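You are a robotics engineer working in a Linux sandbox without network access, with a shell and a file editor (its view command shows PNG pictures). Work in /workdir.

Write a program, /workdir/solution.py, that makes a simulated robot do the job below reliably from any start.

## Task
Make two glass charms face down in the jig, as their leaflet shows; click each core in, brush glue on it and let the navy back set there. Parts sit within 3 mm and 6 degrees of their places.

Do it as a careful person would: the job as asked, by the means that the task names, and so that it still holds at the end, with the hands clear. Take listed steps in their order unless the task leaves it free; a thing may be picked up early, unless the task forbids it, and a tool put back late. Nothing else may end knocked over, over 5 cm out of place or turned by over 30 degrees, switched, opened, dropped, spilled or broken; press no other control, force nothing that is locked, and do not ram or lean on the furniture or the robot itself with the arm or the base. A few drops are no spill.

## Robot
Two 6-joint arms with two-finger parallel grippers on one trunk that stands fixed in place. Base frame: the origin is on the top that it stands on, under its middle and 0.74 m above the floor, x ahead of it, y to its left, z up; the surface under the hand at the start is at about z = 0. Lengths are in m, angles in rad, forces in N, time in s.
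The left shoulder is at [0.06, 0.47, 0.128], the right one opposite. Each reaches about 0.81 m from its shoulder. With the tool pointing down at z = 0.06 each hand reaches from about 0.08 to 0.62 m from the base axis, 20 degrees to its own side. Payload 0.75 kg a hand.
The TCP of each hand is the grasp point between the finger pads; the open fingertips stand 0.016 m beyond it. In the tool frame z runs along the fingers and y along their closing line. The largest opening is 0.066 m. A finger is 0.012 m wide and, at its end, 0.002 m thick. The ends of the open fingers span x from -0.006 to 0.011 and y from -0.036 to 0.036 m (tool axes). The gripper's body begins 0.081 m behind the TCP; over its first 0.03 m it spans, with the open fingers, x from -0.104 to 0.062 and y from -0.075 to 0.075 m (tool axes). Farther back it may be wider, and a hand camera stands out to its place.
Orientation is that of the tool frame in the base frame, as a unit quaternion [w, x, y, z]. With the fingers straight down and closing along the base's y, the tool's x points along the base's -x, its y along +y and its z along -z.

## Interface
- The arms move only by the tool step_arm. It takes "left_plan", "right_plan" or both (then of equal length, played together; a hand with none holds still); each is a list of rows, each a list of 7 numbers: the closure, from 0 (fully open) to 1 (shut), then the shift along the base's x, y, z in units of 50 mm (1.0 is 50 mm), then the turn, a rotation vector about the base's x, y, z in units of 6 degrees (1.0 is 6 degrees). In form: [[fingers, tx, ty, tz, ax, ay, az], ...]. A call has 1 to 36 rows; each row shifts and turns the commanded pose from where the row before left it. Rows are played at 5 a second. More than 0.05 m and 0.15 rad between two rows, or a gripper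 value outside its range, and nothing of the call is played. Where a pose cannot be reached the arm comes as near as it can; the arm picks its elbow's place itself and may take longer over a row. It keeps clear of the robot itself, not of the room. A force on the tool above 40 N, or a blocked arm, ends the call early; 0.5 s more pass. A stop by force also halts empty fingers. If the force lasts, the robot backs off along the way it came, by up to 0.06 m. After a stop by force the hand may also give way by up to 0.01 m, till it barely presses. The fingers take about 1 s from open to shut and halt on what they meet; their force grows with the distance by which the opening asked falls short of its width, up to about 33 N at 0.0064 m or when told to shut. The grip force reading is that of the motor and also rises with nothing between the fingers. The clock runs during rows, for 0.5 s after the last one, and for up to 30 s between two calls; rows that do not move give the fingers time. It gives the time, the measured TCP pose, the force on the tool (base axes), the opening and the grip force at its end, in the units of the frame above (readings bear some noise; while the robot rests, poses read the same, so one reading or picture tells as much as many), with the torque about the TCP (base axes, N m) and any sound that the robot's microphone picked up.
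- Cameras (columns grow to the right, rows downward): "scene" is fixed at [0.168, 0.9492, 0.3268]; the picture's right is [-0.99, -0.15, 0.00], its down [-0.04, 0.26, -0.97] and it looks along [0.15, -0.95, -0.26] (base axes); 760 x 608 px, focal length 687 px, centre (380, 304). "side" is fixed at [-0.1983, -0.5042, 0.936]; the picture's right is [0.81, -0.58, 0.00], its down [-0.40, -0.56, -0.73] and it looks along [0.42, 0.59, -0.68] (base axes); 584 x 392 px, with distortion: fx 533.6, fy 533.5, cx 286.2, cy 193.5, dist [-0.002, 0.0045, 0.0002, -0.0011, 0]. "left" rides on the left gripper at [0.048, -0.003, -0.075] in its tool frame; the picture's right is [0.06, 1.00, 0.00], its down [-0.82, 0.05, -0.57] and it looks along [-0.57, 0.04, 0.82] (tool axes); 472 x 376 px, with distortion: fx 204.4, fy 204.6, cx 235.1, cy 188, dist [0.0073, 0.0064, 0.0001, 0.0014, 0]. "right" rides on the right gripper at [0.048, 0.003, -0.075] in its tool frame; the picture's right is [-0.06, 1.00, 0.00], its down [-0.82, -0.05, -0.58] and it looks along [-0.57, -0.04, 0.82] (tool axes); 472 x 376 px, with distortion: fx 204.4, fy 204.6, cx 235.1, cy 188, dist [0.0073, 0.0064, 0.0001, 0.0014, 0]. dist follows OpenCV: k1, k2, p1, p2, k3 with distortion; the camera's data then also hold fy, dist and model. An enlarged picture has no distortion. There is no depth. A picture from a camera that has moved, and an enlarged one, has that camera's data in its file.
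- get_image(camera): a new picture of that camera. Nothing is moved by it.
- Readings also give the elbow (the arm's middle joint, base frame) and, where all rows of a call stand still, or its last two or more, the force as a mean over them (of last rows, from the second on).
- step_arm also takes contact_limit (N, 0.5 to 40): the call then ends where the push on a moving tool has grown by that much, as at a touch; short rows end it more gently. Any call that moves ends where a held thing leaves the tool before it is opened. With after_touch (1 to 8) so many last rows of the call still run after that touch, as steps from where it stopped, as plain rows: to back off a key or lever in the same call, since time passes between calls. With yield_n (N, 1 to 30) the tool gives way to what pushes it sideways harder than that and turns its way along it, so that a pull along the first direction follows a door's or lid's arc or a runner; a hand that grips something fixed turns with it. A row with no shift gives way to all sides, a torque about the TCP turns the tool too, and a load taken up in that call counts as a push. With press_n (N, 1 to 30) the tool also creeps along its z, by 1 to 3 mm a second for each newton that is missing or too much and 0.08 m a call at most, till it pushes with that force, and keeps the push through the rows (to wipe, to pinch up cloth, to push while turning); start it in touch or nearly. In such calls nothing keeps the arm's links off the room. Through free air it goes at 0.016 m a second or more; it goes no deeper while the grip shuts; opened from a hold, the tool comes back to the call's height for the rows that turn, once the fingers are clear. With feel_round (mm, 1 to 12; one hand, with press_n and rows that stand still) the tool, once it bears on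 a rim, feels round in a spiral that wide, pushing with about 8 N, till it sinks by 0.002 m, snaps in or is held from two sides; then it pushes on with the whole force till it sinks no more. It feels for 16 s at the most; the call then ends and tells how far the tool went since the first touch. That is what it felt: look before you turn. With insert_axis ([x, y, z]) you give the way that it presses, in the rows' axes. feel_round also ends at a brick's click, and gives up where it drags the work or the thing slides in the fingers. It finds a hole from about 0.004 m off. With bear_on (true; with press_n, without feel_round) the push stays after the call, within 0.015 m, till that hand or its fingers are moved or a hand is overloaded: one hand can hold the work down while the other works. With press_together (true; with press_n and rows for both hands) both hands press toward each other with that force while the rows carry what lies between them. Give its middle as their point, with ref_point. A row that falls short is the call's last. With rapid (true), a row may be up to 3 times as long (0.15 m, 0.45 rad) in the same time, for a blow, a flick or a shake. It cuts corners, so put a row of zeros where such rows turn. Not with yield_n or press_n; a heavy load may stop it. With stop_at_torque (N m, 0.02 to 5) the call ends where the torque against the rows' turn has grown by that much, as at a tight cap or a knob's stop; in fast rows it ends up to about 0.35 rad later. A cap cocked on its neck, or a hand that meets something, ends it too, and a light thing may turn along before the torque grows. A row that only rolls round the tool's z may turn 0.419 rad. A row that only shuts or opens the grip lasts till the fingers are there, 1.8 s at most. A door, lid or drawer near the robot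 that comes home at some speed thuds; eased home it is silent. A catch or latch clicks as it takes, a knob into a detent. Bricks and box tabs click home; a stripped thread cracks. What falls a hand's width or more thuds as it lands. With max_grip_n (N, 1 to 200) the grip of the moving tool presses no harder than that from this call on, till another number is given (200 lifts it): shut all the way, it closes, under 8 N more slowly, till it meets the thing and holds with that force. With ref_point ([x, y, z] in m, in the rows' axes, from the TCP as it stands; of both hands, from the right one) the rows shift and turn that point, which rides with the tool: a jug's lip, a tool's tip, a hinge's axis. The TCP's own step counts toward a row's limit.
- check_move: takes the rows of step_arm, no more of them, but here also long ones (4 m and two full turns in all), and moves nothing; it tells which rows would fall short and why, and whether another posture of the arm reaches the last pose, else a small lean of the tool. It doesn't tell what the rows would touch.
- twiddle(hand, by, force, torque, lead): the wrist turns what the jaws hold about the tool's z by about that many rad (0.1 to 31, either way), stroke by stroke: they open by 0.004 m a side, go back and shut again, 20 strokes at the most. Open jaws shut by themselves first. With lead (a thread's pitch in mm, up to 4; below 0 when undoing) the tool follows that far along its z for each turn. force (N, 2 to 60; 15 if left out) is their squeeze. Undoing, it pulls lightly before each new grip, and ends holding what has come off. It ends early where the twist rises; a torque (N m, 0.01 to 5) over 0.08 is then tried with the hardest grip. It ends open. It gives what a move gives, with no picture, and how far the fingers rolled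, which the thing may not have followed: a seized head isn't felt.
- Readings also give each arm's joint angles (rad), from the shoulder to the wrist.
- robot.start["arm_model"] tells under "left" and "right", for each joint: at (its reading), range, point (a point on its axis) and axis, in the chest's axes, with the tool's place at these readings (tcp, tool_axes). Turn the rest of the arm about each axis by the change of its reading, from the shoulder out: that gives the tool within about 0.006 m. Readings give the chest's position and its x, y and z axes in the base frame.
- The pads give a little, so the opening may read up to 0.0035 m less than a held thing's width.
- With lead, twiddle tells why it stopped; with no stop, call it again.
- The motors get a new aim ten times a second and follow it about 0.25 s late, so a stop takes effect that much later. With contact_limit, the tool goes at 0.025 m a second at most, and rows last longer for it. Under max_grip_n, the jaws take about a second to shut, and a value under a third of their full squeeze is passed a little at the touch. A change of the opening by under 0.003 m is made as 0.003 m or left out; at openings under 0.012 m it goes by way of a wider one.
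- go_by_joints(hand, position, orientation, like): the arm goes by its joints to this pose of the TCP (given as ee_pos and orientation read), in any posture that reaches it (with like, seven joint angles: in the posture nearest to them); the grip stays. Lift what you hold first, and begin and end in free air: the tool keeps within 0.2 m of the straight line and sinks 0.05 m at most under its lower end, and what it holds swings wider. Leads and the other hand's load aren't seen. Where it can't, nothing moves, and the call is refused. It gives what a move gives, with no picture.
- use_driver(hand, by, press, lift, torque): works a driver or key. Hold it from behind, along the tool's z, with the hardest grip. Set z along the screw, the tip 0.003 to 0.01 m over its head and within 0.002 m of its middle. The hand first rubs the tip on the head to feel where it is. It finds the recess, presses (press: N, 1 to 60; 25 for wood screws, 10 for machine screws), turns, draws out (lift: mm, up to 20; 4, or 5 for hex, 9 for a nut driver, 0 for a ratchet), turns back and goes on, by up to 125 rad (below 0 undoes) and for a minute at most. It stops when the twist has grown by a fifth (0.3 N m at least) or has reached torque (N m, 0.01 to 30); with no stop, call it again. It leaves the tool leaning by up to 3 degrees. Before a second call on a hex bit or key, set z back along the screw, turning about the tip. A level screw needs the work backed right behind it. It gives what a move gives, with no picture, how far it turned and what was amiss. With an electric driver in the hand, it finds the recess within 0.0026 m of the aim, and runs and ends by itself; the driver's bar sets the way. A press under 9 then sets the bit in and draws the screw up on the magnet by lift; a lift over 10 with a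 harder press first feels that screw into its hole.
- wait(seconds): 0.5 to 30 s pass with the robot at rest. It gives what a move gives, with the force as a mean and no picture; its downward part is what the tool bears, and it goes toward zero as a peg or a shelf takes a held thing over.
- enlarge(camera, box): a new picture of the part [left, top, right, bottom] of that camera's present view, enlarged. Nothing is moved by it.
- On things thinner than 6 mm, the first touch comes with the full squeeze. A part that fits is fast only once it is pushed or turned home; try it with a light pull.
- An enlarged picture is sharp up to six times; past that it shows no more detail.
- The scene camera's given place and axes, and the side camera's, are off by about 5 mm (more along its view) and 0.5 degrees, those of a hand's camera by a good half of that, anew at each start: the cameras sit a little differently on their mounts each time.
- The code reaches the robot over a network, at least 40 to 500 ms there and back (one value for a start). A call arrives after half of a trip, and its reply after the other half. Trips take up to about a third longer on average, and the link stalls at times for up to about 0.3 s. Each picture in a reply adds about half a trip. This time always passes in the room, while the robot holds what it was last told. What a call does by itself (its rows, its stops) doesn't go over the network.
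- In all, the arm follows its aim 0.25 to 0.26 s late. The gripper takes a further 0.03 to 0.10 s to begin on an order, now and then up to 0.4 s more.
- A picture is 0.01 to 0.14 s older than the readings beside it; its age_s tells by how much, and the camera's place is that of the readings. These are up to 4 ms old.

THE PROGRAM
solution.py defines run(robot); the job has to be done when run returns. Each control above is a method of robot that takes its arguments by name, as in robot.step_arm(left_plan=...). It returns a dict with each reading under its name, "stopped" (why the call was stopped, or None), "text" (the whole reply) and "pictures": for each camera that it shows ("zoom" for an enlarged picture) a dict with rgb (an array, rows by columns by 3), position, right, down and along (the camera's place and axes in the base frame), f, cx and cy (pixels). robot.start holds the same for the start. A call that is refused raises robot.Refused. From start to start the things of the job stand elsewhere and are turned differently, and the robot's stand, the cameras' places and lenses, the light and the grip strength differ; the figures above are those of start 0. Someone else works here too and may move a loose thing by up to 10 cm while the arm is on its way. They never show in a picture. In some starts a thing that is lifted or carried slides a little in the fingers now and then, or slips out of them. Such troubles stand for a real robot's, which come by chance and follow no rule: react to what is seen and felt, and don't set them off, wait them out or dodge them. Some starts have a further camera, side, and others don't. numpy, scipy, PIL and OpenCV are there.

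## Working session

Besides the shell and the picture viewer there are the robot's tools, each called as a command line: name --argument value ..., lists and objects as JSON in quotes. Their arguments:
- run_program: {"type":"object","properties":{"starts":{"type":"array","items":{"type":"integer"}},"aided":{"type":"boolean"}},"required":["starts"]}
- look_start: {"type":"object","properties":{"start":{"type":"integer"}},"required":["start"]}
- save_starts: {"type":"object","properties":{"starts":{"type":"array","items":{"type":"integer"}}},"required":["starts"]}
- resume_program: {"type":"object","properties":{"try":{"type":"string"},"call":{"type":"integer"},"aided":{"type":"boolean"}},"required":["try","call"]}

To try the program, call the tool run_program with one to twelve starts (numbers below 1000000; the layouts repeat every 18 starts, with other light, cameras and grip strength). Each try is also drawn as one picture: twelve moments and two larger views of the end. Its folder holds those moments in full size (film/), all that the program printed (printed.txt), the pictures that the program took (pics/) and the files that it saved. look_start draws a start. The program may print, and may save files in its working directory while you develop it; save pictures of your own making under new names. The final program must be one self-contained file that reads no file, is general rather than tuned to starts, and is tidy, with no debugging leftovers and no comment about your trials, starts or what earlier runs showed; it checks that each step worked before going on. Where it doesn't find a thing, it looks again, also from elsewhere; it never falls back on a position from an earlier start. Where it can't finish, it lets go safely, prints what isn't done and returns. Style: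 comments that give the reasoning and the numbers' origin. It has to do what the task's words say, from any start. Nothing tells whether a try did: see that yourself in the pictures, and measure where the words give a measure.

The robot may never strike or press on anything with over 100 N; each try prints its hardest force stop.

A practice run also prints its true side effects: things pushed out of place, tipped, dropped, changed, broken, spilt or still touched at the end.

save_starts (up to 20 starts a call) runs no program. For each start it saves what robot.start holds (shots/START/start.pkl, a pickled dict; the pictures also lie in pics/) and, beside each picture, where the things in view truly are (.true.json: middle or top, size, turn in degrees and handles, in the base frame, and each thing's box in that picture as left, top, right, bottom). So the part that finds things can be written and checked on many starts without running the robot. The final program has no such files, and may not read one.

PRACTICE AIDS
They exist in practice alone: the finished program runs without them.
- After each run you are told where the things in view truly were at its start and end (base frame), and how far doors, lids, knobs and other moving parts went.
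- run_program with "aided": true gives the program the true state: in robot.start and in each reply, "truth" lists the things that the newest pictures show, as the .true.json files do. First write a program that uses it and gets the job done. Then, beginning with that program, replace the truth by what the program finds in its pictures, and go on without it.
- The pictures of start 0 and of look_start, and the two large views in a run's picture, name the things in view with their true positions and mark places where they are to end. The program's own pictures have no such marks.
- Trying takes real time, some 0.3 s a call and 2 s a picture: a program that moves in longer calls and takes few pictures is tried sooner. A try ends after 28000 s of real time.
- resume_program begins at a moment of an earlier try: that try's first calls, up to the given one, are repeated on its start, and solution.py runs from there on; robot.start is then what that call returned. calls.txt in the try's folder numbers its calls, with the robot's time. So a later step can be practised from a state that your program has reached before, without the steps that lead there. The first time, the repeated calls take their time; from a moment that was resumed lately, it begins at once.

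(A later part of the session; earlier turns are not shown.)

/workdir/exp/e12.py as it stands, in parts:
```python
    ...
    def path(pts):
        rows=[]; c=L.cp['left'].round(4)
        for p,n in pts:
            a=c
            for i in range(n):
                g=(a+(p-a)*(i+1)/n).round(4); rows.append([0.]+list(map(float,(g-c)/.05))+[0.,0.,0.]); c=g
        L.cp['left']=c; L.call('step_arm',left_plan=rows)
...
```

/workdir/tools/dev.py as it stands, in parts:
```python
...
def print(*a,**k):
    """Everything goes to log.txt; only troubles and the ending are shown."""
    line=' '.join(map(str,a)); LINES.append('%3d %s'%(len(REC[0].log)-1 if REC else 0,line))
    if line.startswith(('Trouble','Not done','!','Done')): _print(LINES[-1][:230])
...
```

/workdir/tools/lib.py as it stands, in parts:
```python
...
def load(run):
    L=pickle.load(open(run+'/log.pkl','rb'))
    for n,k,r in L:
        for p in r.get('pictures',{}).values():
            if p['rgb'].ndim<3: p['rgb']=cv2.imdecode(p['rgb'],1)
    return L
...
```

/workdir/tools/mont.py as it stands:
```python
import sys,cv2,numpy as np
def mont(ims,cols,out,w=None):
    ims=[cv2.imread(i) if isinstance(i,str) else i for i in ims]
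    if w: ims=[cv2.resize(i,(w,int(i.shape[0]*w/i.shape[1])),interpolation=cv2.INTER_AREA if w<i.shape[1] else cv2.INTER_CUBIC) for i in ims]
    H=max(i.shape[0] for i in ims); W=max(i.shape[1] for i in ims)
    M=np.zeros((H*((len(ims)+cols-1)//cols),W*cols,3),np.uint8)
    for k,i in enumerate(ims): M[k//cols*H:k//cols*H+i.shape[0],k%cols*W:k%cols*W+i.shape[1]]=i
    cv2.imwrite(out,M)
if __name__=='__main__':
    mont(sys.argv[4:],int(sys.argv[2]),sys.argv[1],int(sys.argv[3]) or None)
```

```bash
cd /workdir && sed -n 300,600p src/70_job.py; cat src/80_run.py; cat tools/dev.py; cat exp/all.py
```

```text
            if 0 < (ledge.inverse() @ pose.p)[0] < inside + 1 * MM:
                break
        else:
            raise Trouble(f"the {part.name} doesn't come to lie over the edge")
        self.lying[key] = flat(*pose.p[:2], start[2], pose.yaw)
        arm.open(gap, 1)
        miss = arm.settle(FINGERTIPS, ledge @ pinch @ FINGERTIPS + 5 * MM * Z, np.array([0.55, 0.55, 1]) * MM)
        arm.shift(((miss[2] - 4.5 * MM) * Z, 8))
        note("pick", miss)  # dev
        self.grip(part, side, 3 * MM)

    # -------- laying it

    def fit_held(self, view):
        """The held part's pose in a picture, or None. It can slide and rock between the pads, but not across them."""
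        (part, side), held = self.held
        hand = self.arm.hand
        fit, wide = (Fit([view], part.outline, hand @ held, np.array(
            [slide * MM, 0.15 * MM, 0.7 * slide * MM, 0.3 * DEG, rock * DEG, 1e-6]), hand.R, part.contrast)
            for slide, rock in ((1.2, 2), (4, 10)))
        if wide.support > fit.support + 0.1:
            fit = wide
        new = hand.inverse() @ fit.pose
        note("held", (new.p - held.p), turn_between(held.R, new.R), fit.support)  # dev
        note("fits", fit)  # dev
        if fit.support < 0.4:
            raise Trouble(f"the {part.name} isn't seen between the fingers")
        # What is seen through the glass can pass for its edge, so a poor fit isn't believed.
        if fit.support < (0.77 if part is GLASS else 0.65):
            return None
        self.held = ((part, side), new)
        return fit.pose

    def sight_nest(self, view, side):
        """Where a picture shows a nest, or the bezel on it. This takes out the arm's last errors."""
        jig = Fit([view], lambda eye: jig_outline(eye, not self.stacks[side]), self.jig, spread(0.8, 0.6, 0))
        if jig.support < 0.55:
            note("fits", jig)  # dev
            raise Trouble("the jig isn't seen clearly")
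        nest = self.nest(side, jig.pose)
        if not self.stacks[side]:
            return nest
        bezel = Fit([view], rim_outline, nest, spread(0.6, 0, 0))
        note("nest", jig.pose.p - self.jig.p, jig.support, nest.inverse() @ bezel.pose.p, bezel.support)  # dev
        return bezel.pose

    def aim(self, part, side):
        """Hovers beside the nest, where one picture shows both it and the held part."""
        arm, nest = self.arm, self.nest(side)
        # Each further look has something else behind the part.
        for beside in np.array([0, 15, -15]) * MM:
            tool = nest @ self.held[1].inverse()
            ahead = unit(tool.R[:, 0] * [-1, -1, 0])
            self.hover(tool.shifted(40 * MM * Z + 30 * MM * ahead + beside * np.cross(Z, ahead)))
            view = arm.look(nest @ (20 * MM * Z) + 12 * MM * ahead, 0.1)
            seen, place = self.fit_held(view), self.sight_nest(view, side)
            if seen is None:
                continue
            # A round thing can roll a little as the fingers close. A bezel's tab needs a wider picture.
            pose = self.find_turn(part, [arm.look(seen.p, 0.1) if part is BEZEL else view], seen, 20)
            if pose is None or arm.angles(nest @ pose.inverse() @ arm.hand) is None:
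                pose = seen
            if part is BEZEL: note("pic")  # dev
            if part in (BEZEL, BACK): print("  tab", round(wrap(pose.yaw - seen.yaw) / DEG))  # dev
            self.held = (self.held[0], arm.hand.inverse() @ pose)
            if np.linalg.norm(turn_between(pose.R, place.R)) < 3 * DEG:
                break
        return place

    def lay(self, part, side):
        arm, place = self.arm, self.aim(part, side)
        middle = self.held[1].p
        if part is BEZEL:
            # It is centred just over the pins and then lowered between them.
            miss = arm.settle(middle, place.p + 6.5 * MM * Z, np.array([0.55, 0.55, 1]) * MM)
            arm.shift((-4 * MM * Z, 8))
        else:
            # The fingertips stay just over the bezel, whose mouth catches a disc within 1.1 mm.
            under = -((finger_points(arm.gap) - middle) @ arm.hand.R[2]).min()
            miss = arm.settle(middle, place.p + (BEZEL_HEIGHT + 1.8 * MM + max(under, 0)) * Z,
                              np.array([0.45, 0.45, 1]) * MM)
        note("lay", miss)  # dev
        arm.open(2 * part.radius + 7 * MM, 1)
        self.note_release()
        arm.rise(HOVER)

    def take_back(self, part, side, why):
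        """Counts a part that was taken to be in place as a loose one again."""
        self.stacks[side].pop()
        self.lying[part, side] = self.let_go_at
        self.unsure.add((part, side))
        raise Trouble(f"the {SIDE_NAMES[side]} {part.name} {why}")

    def inspect_bezel(self, side):
        nest = self.nest(side)
        view = self.look_at(nest.p + 5 * MM * Z, 0.09)
        fit = Fit([view], BEZEL.outline, nest, spread(1.5, 1, 3))
        note("fits", fit)  # dev
        pose = self.find_turn(BEZEL, [view], fit.pose)
        note("inspect", "bezel", side, fit.pose.R, fit.pose.p, wrap((pose or nest).yaw - nest.yaw), fit.support)  # dev
        print("   bezel at", (nest.inverse() @ fit.pose.p) * 1e3, round(fit.pose.slant / DEG))  # dev
        # Resting on a pin it would slant by 8 degrees.
        if fit.support < 0.65 or pose is None or pose.slant > 4.5 * DEG or np.linalg.norm(pose.p - nest.p) > 3 * MM:
            self.take_back(BEZEL, side, "isn't down between the pins")
        if abs(wrap(pose.yaw - nest.yaw)) > 3.5 * DEG:
            self.take_back(BEZEL, side, "lies askew")

    def inspect_disc(self, disc, side):
        """Looks whether a disc lies level in the bezel's middle; if not, draws it there."""
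        view = self.look_at(self.nest(side).p + 5 * MM * Z, 0.09)
        bezel = self.sight_nest(view, side)
        pose = fit_in_bezel(view, disc, bezel)
        pose = pose and self.find_turn(disc, [view], pose)
        if pose is None:
            self.take_back(disc, side, "isn't in the bezel")
        off, twist = (pose.p - bezel.p) * [1, 1, 0], wrap(bezel.yaw - pose.yaw) * (disc is BACK)
        note("inspect", disc.name, side, bezel.R, bezel.p, twist, 0)  # dev
        print("   disc at", off * 1e3, round(pose.slant / DEG))  # dev
        # The bezel leaves the others 1.1 mm of play; the back lies on top and may be 3 mm off.
        if pose.slant < 2 * DEG and np.linalg.norm(off) < (2.5 if disc is BACK else 1.5) * MM and abs(twist) < 4.5 * DEG:
            return
        if disc is GLASS:
            raise Lost(f"the {SIDE_NAMES[side]} glass is wedged in its bezel")
        # One that hangs is drawn on against the far wall, so that it drops in.
        by = -off - 3.2 * MM * unit(off) * (disc is not BACK)
        touch = pose @ (disc.height * Z) + min(np.linalg.norm(by), 5 * MM) * unit(off) / 2 * (pose.slant > 2 * DEG)
        self.slide(touch, np.array([by]), twist)
        raise Trouble(f"the {SIDE_NAMES[side]} {disc.name} didn't lie right")

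    def add(self, part, side):
        if part not in self.stacks[side]:
            if not self.held:
                self.fetch(part, side)
            self.lay(part, side)
        if part is BEZEL:
            self.inspect_bezel(side)
        else:
            self.inspect_disc(part, side)

    def click(self, side):
        """Presses the core's middle with the shut fingers, harder and harder, till it snaps in."""
        arm, top = self.arm, self.nest(side) @ ((CORE.seat + CORE.height) * Z)
        R, tip = self.fingertip_pose([top + 2 * MM * Z], self.obstacles(), 1 * MM)
        arm.shut(30)
        self.hover(Pose(R, top + 20 * MM * Z - R @ tip))
        arm.settle(tip, top + 2 * MM * Z, np.ones(3) * 1.5 * MM)
        snaps = arm.snaps
        for force in (5, 10, 18, 24, 30):
            arm.shift((np.zeros(3), 5), press_n=force)
            if arm.snaps > snaps:
                break
        print("  click", force, (arm.hand @ tip - top) * 1e3)  # dev
        arm.shift((50 * MM * Z, 4))
        if arm.snaps == snaps:
            raise Trouble(f"the {SIDE_NAMES[side]} core didn't click")

    # -------- the glue

    def sight_holder(self, width):
        guess = self.boards[-1] @ BRUSH_ON_BOARD
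        view = self.arm.look(guess @ (55 * MM * Z), width)
        holder = Fit([view], holder_outline, guess, spread(2.5, 0.5, 0.2))
        print("  holder", (holder.pose.p - guess.p) * 1e3, round(holder.support, 2))  # dev
        if holder.support < 0.55:
            note("fits", holder)  # dev
            raise Missing("the brush's holder isn't where it was")
        return view, holder.pose

    def sight_standing_brush(self):
        view, holder = self.sight_holder(0.135)
        brush = Fit([view], standing_brush_outline, holder, spread(0.7, 0.3, 2))
        note("fits", brush)  # dev
        print("  standing", round(brush.support, 2), round(brush.pose.slant / DEG))  # dev
        if brush.support < 0.55:
            raise Trouble("the brush isn't in its holder")
        return brush.pose

    def take_brush(self):
        """The brush is held like a pen, at 30 degrees to the fingers, so that the camera sees its tip."""
        arm, holder = self.arm, self.boards[-1] @ BRUSH_ON_BOARD
        R = pointing(arm.outward(holder.p), 30 * DEG)
        point, ahead = np.array([3, 0, 4]) * MM, unit(R[:, 2] * [1, 1, 0])
        arm.open(50 * MM, 2)
        self.hover(Pose(R, holder @ (95 * MM * Z) - R @ point - 40 * MM * ahead))
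        brush = self.sight_standing_brush()
        arm.shift((40 * MM * ahead, 4))
        arm.settle(point, brush @ (BRUSH_GRIP * Z), np.ones(3) * 1.5 * MM)
        arm.shut(20)
        if not -3 * MM < arm.gap - 2 * BRUSH_RADIUS < 1 * MM:
            raise Trouble("the fingers didn't close on the brush")
        self.brush, self.taken_at = arm.hand.inverse() @ brush, arm.hand
        self.brush.p[1] = 0
        arm.rise(50 * MM)

    def fit_brush(self, view):
        """Finds the held brush in a picture: it can slide along itself and rock between the pads."""
        hand, grip = self.arm.hand, Pose(p=BRUSH_GRIP * Z)
        guess = hand @ self.brush @ grip
        along = guess.R[:, 2]
        across = unit(np.cross(hand.R[:, 1], along))
        axes = np.stack([across, np.cross(along, across), along], 1)
        for slide, rock in ((1.5, 2), (5, 8)):
            fit = Fit([view], lambda eye: held_brush_outline(grip @ eye).placed(grip.inverse()), guess,
                      np.array([0.3 * slide * MM, 0.15 * MM, slide * MM, 0.3 * DEG, rock * DEG, 1e-6]), axes)
            if fit.support > 0.7:
                break
        new = hand.inverse() @ fit.pose @ grip.inverse()
        print("  brush tip moved", (new @ (BRUSH_TIP * Z) - self.brush @ (BRUSH_TIP * Z)) * 1e3, round(fit.support, 2))  # dev
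        note("fits", fit)  # dev
        if fit.support < 0.5:
            raise Trouble("the brush isn't seen between the fingers")
        self.brush = new

    def glue(self, side):
        """Three strokes across the core, well inside its edge; the glue shows as white on gold."""
        if self.brush is None:
            self.take_brush()
        arm, core = self.arm, self.nest(side) @ (BACK.seat * Z)
        heading = arm.outward(core)
        away, sideways, _ = turn(Z * heading).T
        R = pointing(heading, 27 * DEG)
        above = Pose(R, core + 22 * MM * Z - R @ (self.brush @ (BRUSH_TIP * Z)))
        self.hover(above)
        before = arm.look(core + 18 * MM * Z, 0.11)
        self.fit_brush(before)
        tip, core = self.brush @ (BRUSH_TIP * Z), self.sight_nest(before, side) @ (BACK.seat * Z)
        # Sideways strokes take the first joint only, so the tip keeps its height.
        for offset, length in ((7.5, 13), (0, 19), (-7.5, 13)):
            # The glue takes from 3 mm away, so it begins before the stroke does, and the tip is
            # brought into line well above.
            start = core + (offset * away + (length / 2 - 2) * sideways) * MM
            arm.settle(tip, start + 13 * MM * Z, np.array([2.5, 2.5, 3]) * MM)
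            miss = arm.settle(tip, start + 1 * MM * Z, np.array([2, 2, 1]) * MM)
            arm.shift((-length * MM * sideways, 10))
            note("stroke", miss, arm.hand @ tip - core)  # dev
            arm.rise(15 * MM)
        self.hover(above)
        after = arm.look(core + 18 * MM * Z, 0.11)
        note("pic")  # dev
        face = core + np.sqrt(np.linspace(0.02, 1, 30))[:, None, None] * 15 * MM * spokes(60)
        paler = tones_at(before, face)[0][..., 2] - tones_at(after, face)[0][..., 2] > 0.15
        print("  glued", round(paler.mean(), 2))  # dev
        if paler.mean() < 0.05:
            raise Trouble(f"no glue is seen on the {SIDE_NAMES[side]} core")

    def return_brush(self):
        arm, holder = self.arm, self.boards[-1] @ BRUSH_ON_BOARD
        if self.brush:
            R = pointing(arm.outward(holder.p), 30 * DEG)
            for _ in range(3):
                upright = np.cross(R @ self.brush.R[:, 2], Z)
                R = turn(upright) @ R
                self.hover(Pose(R, holder @ ((HOLDER_TOP + 12 * MM) * Z) - R @ (self.brush @ (BRUSH_TIP * Z))))
                view, holder = self.sight_holder(0.14)
                self.fit_brush(view)
                if (arm.hand @ self.brush).slant < 4 * DEG:
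                    break
            # The thin end goes in freely; the handle's shoulder has 1.4 mm of play in the hole.
            shoulder = self.brush @ (40 * MM * Z)
            miss = arm.settle(shoulder, holder @ ((HOLDER_TOP + 4 * MM) * Z), np.array([0.8, 0.8, 2]) * MM)
            arm.shift(((miss[2] - 7 * MM) * Z, 10))
            arm.open(50 * MM, 1)
            self.brush = None
            arm.shift((20 * MM * Z - 45 * MM * unit(arm.hand.R[:, 2] * [1, 1, 0]), 5))
        self.sight_standing_brush()

    def let_set(self):
        """The hand goes well clear and the glue gets 90 s, twice what it needs."""
        self.go(Pose(pointing(0, 0), self.jig.p + [-0.05, 0.05, 0.2]))
        for _ in range(3):
            self.robot.wait(seconds=30)


def run(robot):
    Job(robot).carry_out()


import pickle, time, traceback
np.set_printoptions(linewidth=200,suppress=True,precision=2)
class Rec:
    def __init__(s,robot): s._r=robot; s.start=robot.start; s.Refused=robot.Refused; s.log=[('start',{},robot.start)]; s.notes=[]
    def __getattr__(s,name):
        def f(**k):
            r=getattr(s._r,name)(**k); s.log.append((name,k,r)); return r
        return f
    def save(s):
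        out=[]
        for n,k,r in s.log:
            r=dict(r); r['pictures']={c:{**p,'rgb':cv2.imencode('.png',np.asarray(p['rgb']))[1]} for c,p in r.get('pictures',{}).items() if n!='start' or c=='left'}; out.append((n,k,r))
        pickle.dump(out,open('log.pkl','wb')); pickle.dump(s.notes,open('notes.pkl','wb'))
REC=[]; _print=print; LINES=[]
def print(*a,**k):
    """Everything goes to log.txt; only troubles and the ending are shown."""
    line=' '.join(map(str,a)); LINES.append('%3d %s'%(len(REC[0].log)-1 if REC else 0,line))
    if line.startswith(('Trouble','Not done','!','Done')): _print(LINES[-1][:230])
def run(robot):
    rec=Rec(robot); REC[:]=[rec]; LINES[:]=[]
    try: experiment(rec)
    except Exception: print('!',traceback.format_exc()[-200:]); LINES.append(traceback.format_exc())
    finally: rec.save(); open('log.txt','w').write('\n'.join(LINES)+'\n')
def state_of(J):
    P=lambda p:None if p is None else (p.R.tolist(),p.p.tolist())
    return dict(cal=next(n for n in REC[0].notes if n[0]=='cal')[1].tolist(),jig=P(J.jig),leaflet=P(J.leaflet),boards={s:P(b) for s,b in J.boards.items()},call=len(REC[0].log)-1,
        lying={(k[0].name,k[1]):P(p) for k,p in J.lying.items()},unsure=[(k[0].name,k[1]) for k in J.unsure],stacks={s:len(v) for s,v in J.stacks.items()},closure=J.arm.closure,slack=J.arm.slack.tolist(),
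        held=J.held and ((J.held[0][0].name,J.held[0][1]),P(J.held[1])),flowers=None if J.flowers is None else J.flowers.round(5).tolist(),brush=P(J.brush),taken=P(J.taken_at),letgo=P(J.let_go_at))
def truth_text(T): return ' '.join('%s(%d,%d y%d t%d z%d)'%(t['name'][:3],round(t['centre'][0]*1e3),round(t['centre'][1]*1e3),t['yaw'],t['tilt'],round(t['foot_top_z'][1]*1e3)) for t in T)
def note(tag,*a):
    rec=REC[0]; i=len(rec.log)-1
    if tag=='cal': rec.notes.append((tag,)+a); print('cal',a[0]*1e3)
    elif tag in('state','trouble'):
        if any(n[0]=='cal' for n in rec.notes): rec.notes.append(('state',state_of(a[0])))
    elif tag=='fits':
        rec.notes.append((i,tag,[(m.view.pixels(f.pose.inverse()@c,m.points),f.on_edge[-len(m.points):]) for f in a if hasattr(f,'on_edge') for m,c in zip(f.matches[-1:],f.cameras[-1:])]))
    else:
        rec.notes.append((i,tag)+a)
        if tag in('pick','lay','stroke'): print('  ',tag,*[x*1e3 for x in a])
        if tag=='held': print('   held',a[0]*1e3,round(a[1][1]/DEG,1),round(a[2],2))
        if tag=='nest': print('   nest',a[0]*1e3,round(a[1],2),a[2][:2]*1e3,round(a[3],2))
        if tag=='inspect':
            print('   inspect tab',round(a[4]/DEG),round(a[5],2),'TRUE',truth_text([t for t in rec.log[-1][2].get('truth',[]) if np.hypot(*(np.array(t['centre'])-a[3])[:2])<.025]))
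def tell(name):
    print('   T',truth_text([t for t in REC[0].log[-1][2].get('truth',[]) if name in t['name']]))
def restore(J,S):
    P=lambda p:None if p is None else Pose(np.array(p[0]),p[1]); parts={p.name:p for p in [BEZEL]+DISCS}
    J.arm.model.set(np.array(S['cal'])); J.arm.closure=S['closure']; J.arm.slack=np.array(S['slack'])
    J.jig=P(S['jig']); J.leaflet=P(S['leaflet']); J.boards={s:P(b) for s,b in S['boards'].items()}
    J.stacks={s:([BEZEL]+DISCS)[:n] for s,n in S['stacks'].items()}
    J.lying={(parts[k[0]],k[1]):P(p) for k,p in S['lying'].items()}; J.unsure={(parts[k[0]],k[1]) for k in S['unsure']}
    J.held=S['held'] and ((parts[S['held'][0][0]],S['held'][0][1]),P(S['held'][1])); J.brush=P(S['brush']); J.flowers=S.get('flowers') and np.array(S['flowers']); J.taken_at=P(S['taken']); J.let_go_at=P(S.get('letgo'))
def experiment(robot):
    J=Job(robot); J.carry_out(); print('! time',round(J.arm.reply['time']))
```

```bash
cd /workdir && ls runs | tail -20 && cat runs/047_start7/log.txt | head -60 && cat tools/path.py tools/see.py tools/lib.py tools/ed.py
```

```text
039_start11
040_start11
041_start11
042_start11
043_start11
044_start11
045_start11
046_start11
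047_start1
047_start10
047_start11
047_start12
047_start16
047_start4
047_start6
047_start7
048_start12
049_start7
050_start7
051_start12
 39 cal [  1.03   0.14  -1.31   4.15   0.33  -4.28  12.15  -1.49  19.07  15.46 -46.55  -2.61  -9.04 -16.1   -9.96  -7.26   0.21   0.31   0.18   0.02   0.18   0.1 ]
 43   examine bezel [391.99 242.74   0.06] 1 0.95 [0.06 0.74 0.02 0.22]
 47 bezel 1 [-0.04 -0.52  0.16] 0.97 yaw 73 lean 0
 51    pick [-0.22 -0.32  0.15]
 57    held [-0.46  0.04  0.97] -0.1 0.92
 58   tab 1
 61    lay [ 0.2   0.11 -0.25]
 66    inspect tab -3 0.92 TRUE bra(296,200 y-93 t0 z28)
 66    bezel at [ 0.97  0.06 -0.38] 0
 70   examine bezel [285.6  -40.82   7.4 ] 1 0.81 [0.29 0.98 0.03 0.44]
 70   pull 0.07 [-0.71  0.71  0.  ] lean 25
 77    at [ 2.17 -0.96 -4.51]
 78    at [ 0.38  1.32 -4.45]
 79    at [-0.66  0.   -4.42]
 80    at [-1.75  1.31 -3.96]
 81    at [ 0.07 -0.01 -0.43]
 82    at [-0.13  0.99  0.51]
 83    at [-0.39  0.56  0.63]
 84    at [0.09 0.08 0.64]
 85    at [0.33 0.24 0.27]
 86    at [ 0.16 -0.07  0.99]
 87    at [ 0.37 -0.97  0.4 ]
 88    at [0.42 0.61 0.84]
 88   pulled [0.42 0.61 0.84]
102 board 1 [-0.2   0.21  0.  ] 0
102 board -1 [-2.74  2.6  -0.  ] 0
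107   examine bezel [237.04   3.86   7.89] 0 0.96 [0.25 1.   0.02 0.52]
111 bezel -1 [ 0.09 -0.11 -0.14] 0.96 yaw 119 lean 0
117    pick [-0.96 -0.38 -0.3 ]
123    held [ 0.28 -0.11  0.08] 0.2 0.88
124   tab 2
129    lay [-0.19  0.24  0.25]
134    inspect tab 3 0.95 TRUE bra(295,121 y-88 t0 z28)
134    bezel at [ 0.62  0.25 -0.24] 0
138 glass 1 [-0.16 -0.77 -0.01] 0.85 yaw -18 lean -5
141    pick [-0.03 -0.45 -0.58]
147    held [-0.18  0.07  0.61] 2.0 0.78
147    nest [-0.21  0.02  0.39] 0.77 [1.1  0.17] 0.97
151    lay [ 0.52  0.   -0.13]
156    nest [0.08 0.18 0.32] 0.81 [0.95 0.15] 0.9
156    in bezel 0.95 0.95
156    inspect tab 0 0 TRUE bra(295,200 y-93 t0 z28) gla(286,200 y-90 t0 z23)
156    disc at [0.14 0.17 0.  ] 0
160 glass -1 [ 0.49 -1.35 -0.37] 0.93 yaw -77 lean 0
163    pick [ 0.46  0.44 -0.32]
169    held [-0.17 -0.04  0.77] 1.4 0.86
169    nest [0.31 0.16 0.23] 0.73 [0.42 0.33] 0.99
173    lay [-0.32 -0.39  0.43]
178    nest [-0.02  0.24  0.12] 0.96 [0.41 0.26] 0.87
178    in bezel 0.42 0.73
178    inspect tab 0 0 TRUE bra(295,121 y-87 t0 z28) gla(285,122 y-91 t11 z31)
178    disc at [-0.46  1.38  0.  ] 12
184   slide from [ 0.88 -1.38 -2.04] by [ 1.48 -4.42 -0.  ] 0
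185    slid [-1.24  3.94 -0.12] 0.2
186    slid [-0.12  1.54 -0.39] 0.1
187    slid [-0.11  0.95 -0.59] -0.0
188    slid [ 0.09  0.35 -0.8 ] -0.0
189 Trouble: the right glass didn't lie right.
192    nest [0.17 0.33 0.16] 0.96 [0.27 0.08] 0.84
192    in bezel 0.39 0.6
from lib import *
# usage: path.py run from to : fingertip place, lowest finger point and force after each call
run=sys.argv[1]; log,m,jig,V=setup(run)
for i in range(int(sys.argv[2]),int(sys.argv[3])+1):
    n,k,r=log[i]
    if 'left_ee_pos' not in r: print(i,n); continue
    q=m.chain.refined(read_pose(r,'left'),np.array(r['left_joint angles'])[m.chain.used]); h=m.hand(q); P=h@finger_points(r['left_finger_gap'])
    print(i,len(k.get('left_plan',[])),'tip',((h@FINGERTIPS)*1e3).round(1),'low %.1f'%(P[:,2].min()*1e3),'roll %.1f'%(np.arcsin(h.R[2,1])/DEG),'gap %.1f'%(r['left_finger_gap']*1e3),'F',np.array(r['left_contact_force']),'q',q.round(2) if len(sys.argv)>4 else '',r['stopped'] or '',r.get('heard') or '')
from lib import *
# usage: see.py run [cols] [slice or call numbers]  : noted pictures with overlays
run=sys.argv[1]; cols=int(sys.argv[2]) if len(sys.argv)>2 else 5
log=load('runs/'+run); N={n[0]:n for n in notes('runs/'+run)}; ims=[]
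I=[i for i,(n,k,r) in enumerate(log) if i and r.get('pictures') and i in N]
if len(sys.argv)>3: I=eval('I['+sys.argv[3]+']') if ':' in sys.argv[3] else [int(i) for i in sys.argv[3].split(',') if log[int(i)][2].get('pictures')]
w=min(944,1760//cols)
for i in I:
    im=list(log[i][2]['pictures'].values())[0]['rgb'][:,:,::-1]; k=w/im.shape[1]; im=cv2.resize(im,None,fx=k,fy=k,interpolation=cv2.INTER_AREA if k<1 else cv2.INTER_CUBIC); n=N.get(i,(i,''))
    if n[1]=='fits':
        for uv,ok in n[2]:
            for u,o in list(zip((uv+.5)*k-.5,ok))[::1 if k>1 else 2]: cv2.circle(im,tuple((u*16).round().astype(int).tolist()),14,(255,0,255) if o else (255,255,0),-1,cv2.LINE_AA,4)
    cv2.putText(im,f'{i} {n[1] if n[1]!="fits" else ""}',(5,22),0,.7,(0,0,255),2); ims.append(im)
mont(ims,cols,'view/a.png')
import glob,pickle,sys,os
sys.path.insert(0,'/workdir/tools')
from mont import mont
for _f in sorted(glob.glob('/workdir/src/[1-8]*.py')): exec(compile(open(_f).read(),_f,'exec'))
np.set_printoptions(linewidth=200,suppress=True,precision=2)
def load(run):
    L=pickle.load(open(run+'/log.pkl','rb'))
    for n,k,r in L:
        for p in r.get('pictures',{}).values():
            if p['rgb'].ndim<3: p['rgb']=cv2.imdecode(p['rgb'],1)
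    return L
def notes(run): return pickle.load(open(run+'/notes.pkl','rb'))
class Replay:
    def __init__(s,log): s.log=log; s.start=log[0][2]; s.i=0; s.Refused=Exception
    def __getattr__(s,name):
        def f(**k):
            s.i+=1; n,_,r=s.log[s.i]; assert n==name,(s.i,n,name); return r
        return f
def rgb_of(m,wb=True):
    t=m.tones.copy()
    if wb: t[...,1:]-=np.median(t[m.seen][:,1:],0)
    L,a,b=np.moveaxis(t,-1,0); g=L-(a-b)/3; return np.ascontiguousarray((np.exp(np.stack([g-b,g,g+a],-1))*150-8).clip(0,255).astype(np.uint8)*m.seen[...,None])
def views_of(log,model):
    out=[]; last=log[0][2]
    for i,(n,k,r) in enumerate(log[1:],1):
        if 'left_ee_pos' in r: last=r
        if k.get('camera')=='left':
            v=View(list(r['pictures'].values())[0],model,np.array(last['left_joint angles'])[model.chain.used],last['left_finger_gap']); v.i=i; v.kind=n; v.raw=list(r['pictures'].values())[0]['rgb']; out.append(v)
    return out
def paint(v,items,k=1):
    im=cv2.resize(v.rgb.astype(np.uint8)[:,:,::-1],None,fx=k,fy=k,interpolation=cv2.INTER_CUBIC)
    for uv,col in items:
        for u in (np.reshape(uv,(-1,2))+.5)*k-.5:
            if np.abs(u).max()<5000: cv2.circle(im,tuple((u*16).round().astype(int).tolist()),14,col,-1,cv2.LINE_AA,4)
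    return im
def setup(run):
    """log, model, jig, dict call->view"""
    log=load('runs/'+run); N=notes('runs/'+run); c=next(n for n in N if n[0]=='cal'); m=Model(log[0][2]); m.set(c[1])
    return log,m,Pose(c[2],c[3]),{v.i:v for v in views_of(log,m)}
_d=open('/workdir/tools/dev.py').read(); exec(_d[_d.index('def restore'):])
def job_of(run,call=None):
    """A Job with the knowledge of the last state note at or before that call."""
    log,m,jig,V=setup(run); SS=[n[1] for n in notes('runs/'+run) if n[0]=='state']; S=SS[0] if call is None else [s for s in SS if s['call']<=call][-1]
    J=Job(Replay(log)); restore(J,S); J.robot.i=S['call']
    last=[r for n,k,r in log[:S['call']+1] if 'left_ee_pos' in r][-1]; J.arm.take(last)
    return J,log,V
def sub(f,a,b,n=1):
    s=open(f).read(); assert s.count(a)>=1,(f,a); open(f,'w').write(s.replace(a,b) if n==0 else s.replace(a,b,n))
def between(f,a,b,new):
    s=open(f).read(); i=s.index(a); j=s.index(b,i) if b else len(s); open(f,'w').write(s[:i]+new+s[j:])
CORE,SHAPES,FIND,ARM,ROOM,BENCH,JOB=['/workdir/src/'+f+'.py' for f in '10_core 20_shapes 30_find 40_arm 50_room 60_bench 70_job'.split()]
```

```bash
cd /workdir && python tools/path.py 047_start7 70 112; python - <<'E'
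import sys; sys.path.insert(0,'tools')
from lib import *
log=load('runs/047_start7')
for i,(n,k,r) in enumerate(log[:112]):
    T=r.get('truth')
    if T and r.get('pictures') and (i in (0,68,70) or i>85): print(i,' '.join('%s(%d,%d y%d t%d z%d)'%(t['name'][:7],round(t['centre'][0]*1e3),round(t['centre'][1]*1e3),t['yaw'],t['tilt'],round(t['foot_top_z'][1]*1e3)) for t in T if t['centre'][1]<.06))
E
ls runs/047_start7 runs/047_start7/film
```

```text
70 enlarge
71 1 tip [287.3 -42.4  63.3] low 62.8 roll -1.0 gap 0.0 F [-3.7  7.5  0.4] q   
72 8 tip [289.3 -43.   42.3] low 40.0 roll 1.4 gap 0.0 F [  6.2 -15.9  -1.6] q   
73 1 tip [288.6 -45.3  58.8] low 56.4 roll 0.3 gap 0.0 F [  5.5 -14.1  -1. ] q   
74 20 tip [289.4 -44.5  61.2] low 58.7 roll -0.2 gap 0.0 F [ 2.5 -5.   0.7] q   
75 20 tip [289.3 -45.3  31.7] low 29.1 roll -0.6 gap 0.0 F [ 1.3 -0.7  3.5] q   
76 20 tip [289.  -44.9  14.3] low 11.7 roll -0.6 gap 0.0 F [0.9 0.  4.5] q   
77 3 tip [285.9 -40.6  10. ] low 7.4 roll -0.3 gap 0.0 F [  6.4 -13.9   3.7] q   
78 3 tip [279.2 -33.4  10. ] low 7.5 roll -0.0 gap 0.0 F [  6.2 -14.5   1.9] q   
79 3 tip [273.2 -29.8  10. ] low 7.5 roll -0.1 gap 0.0 F [  6.  -12.8  -1.6] q   
80 3 tip [267.2 -23.6  10.4] low 8.0 roll -0.0 gap 0.0 F [  6.2 -12.   -3.6] q   
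81 3 tip [264.  -19.9  14. ] low 11.5 roll 0.0 gap 0.0 F [  6.3 -13.4  -4. ] q   
82 3 tip [258.9 -14.   14.9] low 12.4 roll 0.3 gap 0.0 F [  4.1 -14.3  -2.8] q   
83 3 tip [253.7  -9.5  15. ] low 12.5 roll 0.2 gap 0.0 F [  4.6 -13.8  -2.2] q   
84 3 tip [249.2  -5.   15. ] low 12.5 roll 0.4 gap 0.0 F [  5.8 -13.2  -3.4] q   
85 3 tip [244.5   0.1  14.6] low 12.2 roll 0.3 gap 0.0 F [  5.1 -12.7  -2.7] q   
86 3 tip [239.4   4.8  15.4] low 12.9 roll 0.3 gap 0.0 F [  4.4 -11.6  -3.2] q   
87 3 tip [234.7   8.8  14.8] low 12.3 roll 0.4 gap 0.0 F [  4.1 -13.1  -1.4] q   
88 3 tip [229.8  15.4  15.2] low 12.7 roll 0.4 gap 0.0 F [  3.6 -12.8  -3.4] q   
89 2 tip [231.4  11.3  19.2] low 16.7 roll 0.2 gap 0.0 F [-2.3  6.5 -2.7] q   
90 8 tip [233.4   4.8  65.2] low 62.6 roll -0.5 gap 0.0 F [-0.8  0.8 -7.4] q   
91 10 tip [278.3  75.3 240.2] low 240.0 roll -0.1 gap 0.0 F [-8.3 13.8 -9.1] q   
92 get_image
93 4 tip [169.8  96.4 229.2] low 229.2 roll 1.3 gap 0.0 F [  5. -13.   7.] q   
94 get_image
95 7 tip [184.9 299.5 244.3] low 244.3 roll -1.2 gap 0.0 F [ 4.2 -6.2  4. ] q   
96 get_image
97 4 tip [289.1 364.  232.8] low 232.8 roll -0.5 gap 0.0 F [-7.4  3.8 -5.3] q   
98 get_image
99 3 tip [390.2 331.9 232.8] low 231.9 roll 0.1 gap 0.0 F [-8.6  5.2 -5.2] q   
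100 get_image
101 8 tip [354.   99.6 231.4] low 229.9 roll 0.2 gap 0.0 F [-8.7 12.8 -9.1] q   
102 get_image
103 2 tip [354.   98.  232.4] low 230.7 roll 0.2 gap 65.7 F [-4.5  9.6 -3.8] q   
104 7 tip [238.8  10.4  68.7] low 68.4 roll -0.3 gap 65.7 F [ 1.1 -3.   5.6] q   
105 enlarge
106 9 tip [234.8  12.   61.3] low 60.7 roll -0.9 gap 65.7 F [-3.2  9.7  0.1] q   
107 enlarge
108 20 tip [235.8   3.8  55.8] low 55.4 roll 0.3 gap 65.7 F [-2.1  5.5  1. ] q   
109 1 tip [237.9   2.8  49. ] low 48.8 roll 0.2 gap 65.7 F [  4.7 -10.2   2.4] q   
110 20 tip [236.6   4.8  44.4] low 44.3 roll -0.2 gap 65.7 F [ 2.9 -6.   0.3] q   
111 enlarge
112 1 tip [236.6   4.4  44. ] low 43.9 roll -0.2 gap 54.8 F [ 1.8 -5.8 -1.7] q   
0 brass b(284,-33 y48 t0 z16) glass c(194,-42 y-109 t0 z21) picture(292,-2 y-109 t0 z19) navy ca(361,-26 y-109 t0 z19) inked c(270,-68 y-109 t0 z21) brush g(331,-89 y-109 t0 z122) right l(276,-34 y-109 t0 z44) spine s(235,-199 y-90 t0 z25) album p(375,-199 y-90 t0 z19)
68 brass b(284,-33 y48 t0 z16) glass c(194,-42 y-109 t0 z21) picture(292,-2 y-109 t0 z19) navy ca(361,-26 y-109 t0 z19) inked c(270,-68 y-109 t0 z21) brush g(331,-89 y-109 t0 z122) right l(276,-34 y-109 t0 z44) spine s(235,-199 y-90 t0 z25) album p(375,-199 y-90 t0 z19) trim bo(235,-225 y-90 t0 z16) flower (235,-249 y-90 t0 z27)
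70 brass b(284,-33 y48 t0 z16) glass c(194,-42 y-109 t0 z21) picture(292,-2 y-109 t0 z19) navy ca(361,-26 y-109 t0 z19) inked c(270,-68 y-109 t0 z21) brush g(331,-89 y-109 t0 z122) right l(276,-34 y-109 t0 z44) spine s(235,-199 y-90 t0 z25) album p(375,-199 y-90 t0 z19) trim bo(235,-225 y-90 t0 z16) flower (235,-249 y-90 t0 z27)
92 brass b(239,14 y29 t0 z16) glass c(191,-40 y-109 t0 z21) picture(287,5 y-114 t0 z19) navy ca(358,-23 y-109 t0 z19) inked c(263,-66 y-97 t0 z21) brush g(329,-87 y-109 t0 z122) album f(375,-375 y-90 t0 z19) album p(375,-463 y-90 t0 z19) page bo(375,-375 y-90 t0 z16) right l(274,-31 y-109 t0 z44) album p(375,-287 y-90 t0 z19)
94 brass b(239,14 y29 t0 z16) glass c(191,-40 y-109 t0 z21) picture(287,5 y-114 t0 z19) navy ca(358,-23 y-109 t0 z19) inked c(263,-66 y-97 t0 z21) album f(375,-375 y-90 t0 z19) album p(375,-463 y-90 t0 z19) page bo(375,-375 y-90 t0 z16) album p(375,-287 y-90 t0 z19) album b(235,-375 y-90 t0 z24) brush g(329,-87 y-109 t0 z122)
96 brass b(239,14 y29 t0 z16) glass c(191,-40 y-109 t0 z21) picture(287,5 y-114 t0 z19) navy ca(358,-23 y-109 t0 z19) inked c(263,-66 y-97 t0 z21) album f(375,-375 y-90 t0 z19) album p(375,-463 y-90 t0 z19) page bo(375,-375 y-90 t0 z16) album p(375,-287 y-90 t0 z19) album b(235,-375 y-90 t0 z24)
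98 brass b(239,14 y29 t0 z16) glass c(191,-40 y-109 t0 z21) picture(287,5 y-114 t0 z19) navy ca(358,-23 y-109 t0 z19) inked c(263,-66 y-97 t0 z21) album f(375,-375 y-90 t0 z19) album p(375,-463 y-90 t0 z19) page bo(375,-375 y-90 t0 z16) album p(375,-287 y-90 t0 z19)
100 brass b(239,14 y29 t0 z16) glass c(191,-40 y-109 t0 z21) picture(287,5 y-114 t0 z19) navy ca(358,-23 y-109 t0 z19) inked c(263,-66 y-97 t0 z21) album f(375,-375 y-90 t0 z19) album p(375,-463 y-90 t0 z19) page bo(375,-375 y-90 t0 z16) album p(375,-287 y-90 t0 z19)
102 brass b(239,14 y29 t0 z16) glass c(191,-40 y-109 t0 z21) picture(287,5 y-114 t0 z19) navy ca(358,-23 y-109 t0 z19) inked c(263,-66 y-97 t0 z21) brush g(329,-87 y-109 t0 z122) album f(375,-375 y-90 t0 z19) album p(375,-463 y-90 t0 z19) page bo(375,-375 y-90 t0 z16) album p(375,-287 y-90 t0 z19)
105 brass b(239,14 y29 t0 z16) glass c(191,-40 y-109 t0 z21) picture(287,5 y-114 t0 z19) navy ca(358,-23 y-109 t0 z19) inked c(263,-66 y-97 t0 z21) right l(274,-31 y-109 t0 z44) brush g(329,-87 y-109 t0 z122) spine s(235,-199 y-90 t0 z25) trim bo(235,-225 y-90 t0 z16) album p(375,-199 y-90 t0 z19) album f(375,-375 y-90 t0 z19)
107 brass b(239,14 y29 t0 z16) glass c(191,-40 y-109 t0 z21) picture(287,5 y-114 t0 z19) navy ca(358,-23 y-109 t0 z19) inked c(263,-66 y-97 t0 z21) right l(274,-31 y-109 t0 z44) brush g(329,-87 y-109 t0 z122) spine s(235,-199 y-90 t0 z25) trim bo(235,-225 y-90 t0 z16) album p(375,-199 y-90 t0 z19) album f(375,-375 y-90 t0 z19)
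111 brass b(239,14 y29 t0 z16) glass c(191,-40 y-109 t0 z21) picture(287,5 y-114 t0 z19) navy ca(358,-23 y-109 t0 z19) inked c(263,-66 y-97 t0 z21) right l(274,-31 y-109 t0 z44) brush g(329,-87 y-109 t0 z122) spine s(235,-199 y-90 t0 z25) trim bo(235,-225 y-90 t0 z16) album p(375,-199 y-90 t0 z19) album f(375,-375 y-90 t0 z19)
runs/047_start7:
calls.txt
film
film.png
log.pkl
log.txt
notes.pkl
pics
printed.txt
solution.py

runs/047_start7/film:
00_0s.png
01_33s.png
02_59s.png
03_102s.png
04_132s.png
05_169s.png
06_211s.png
07_268s.png
08_332s.png
09_441s.png
10_550s.png
11_668s.png
```

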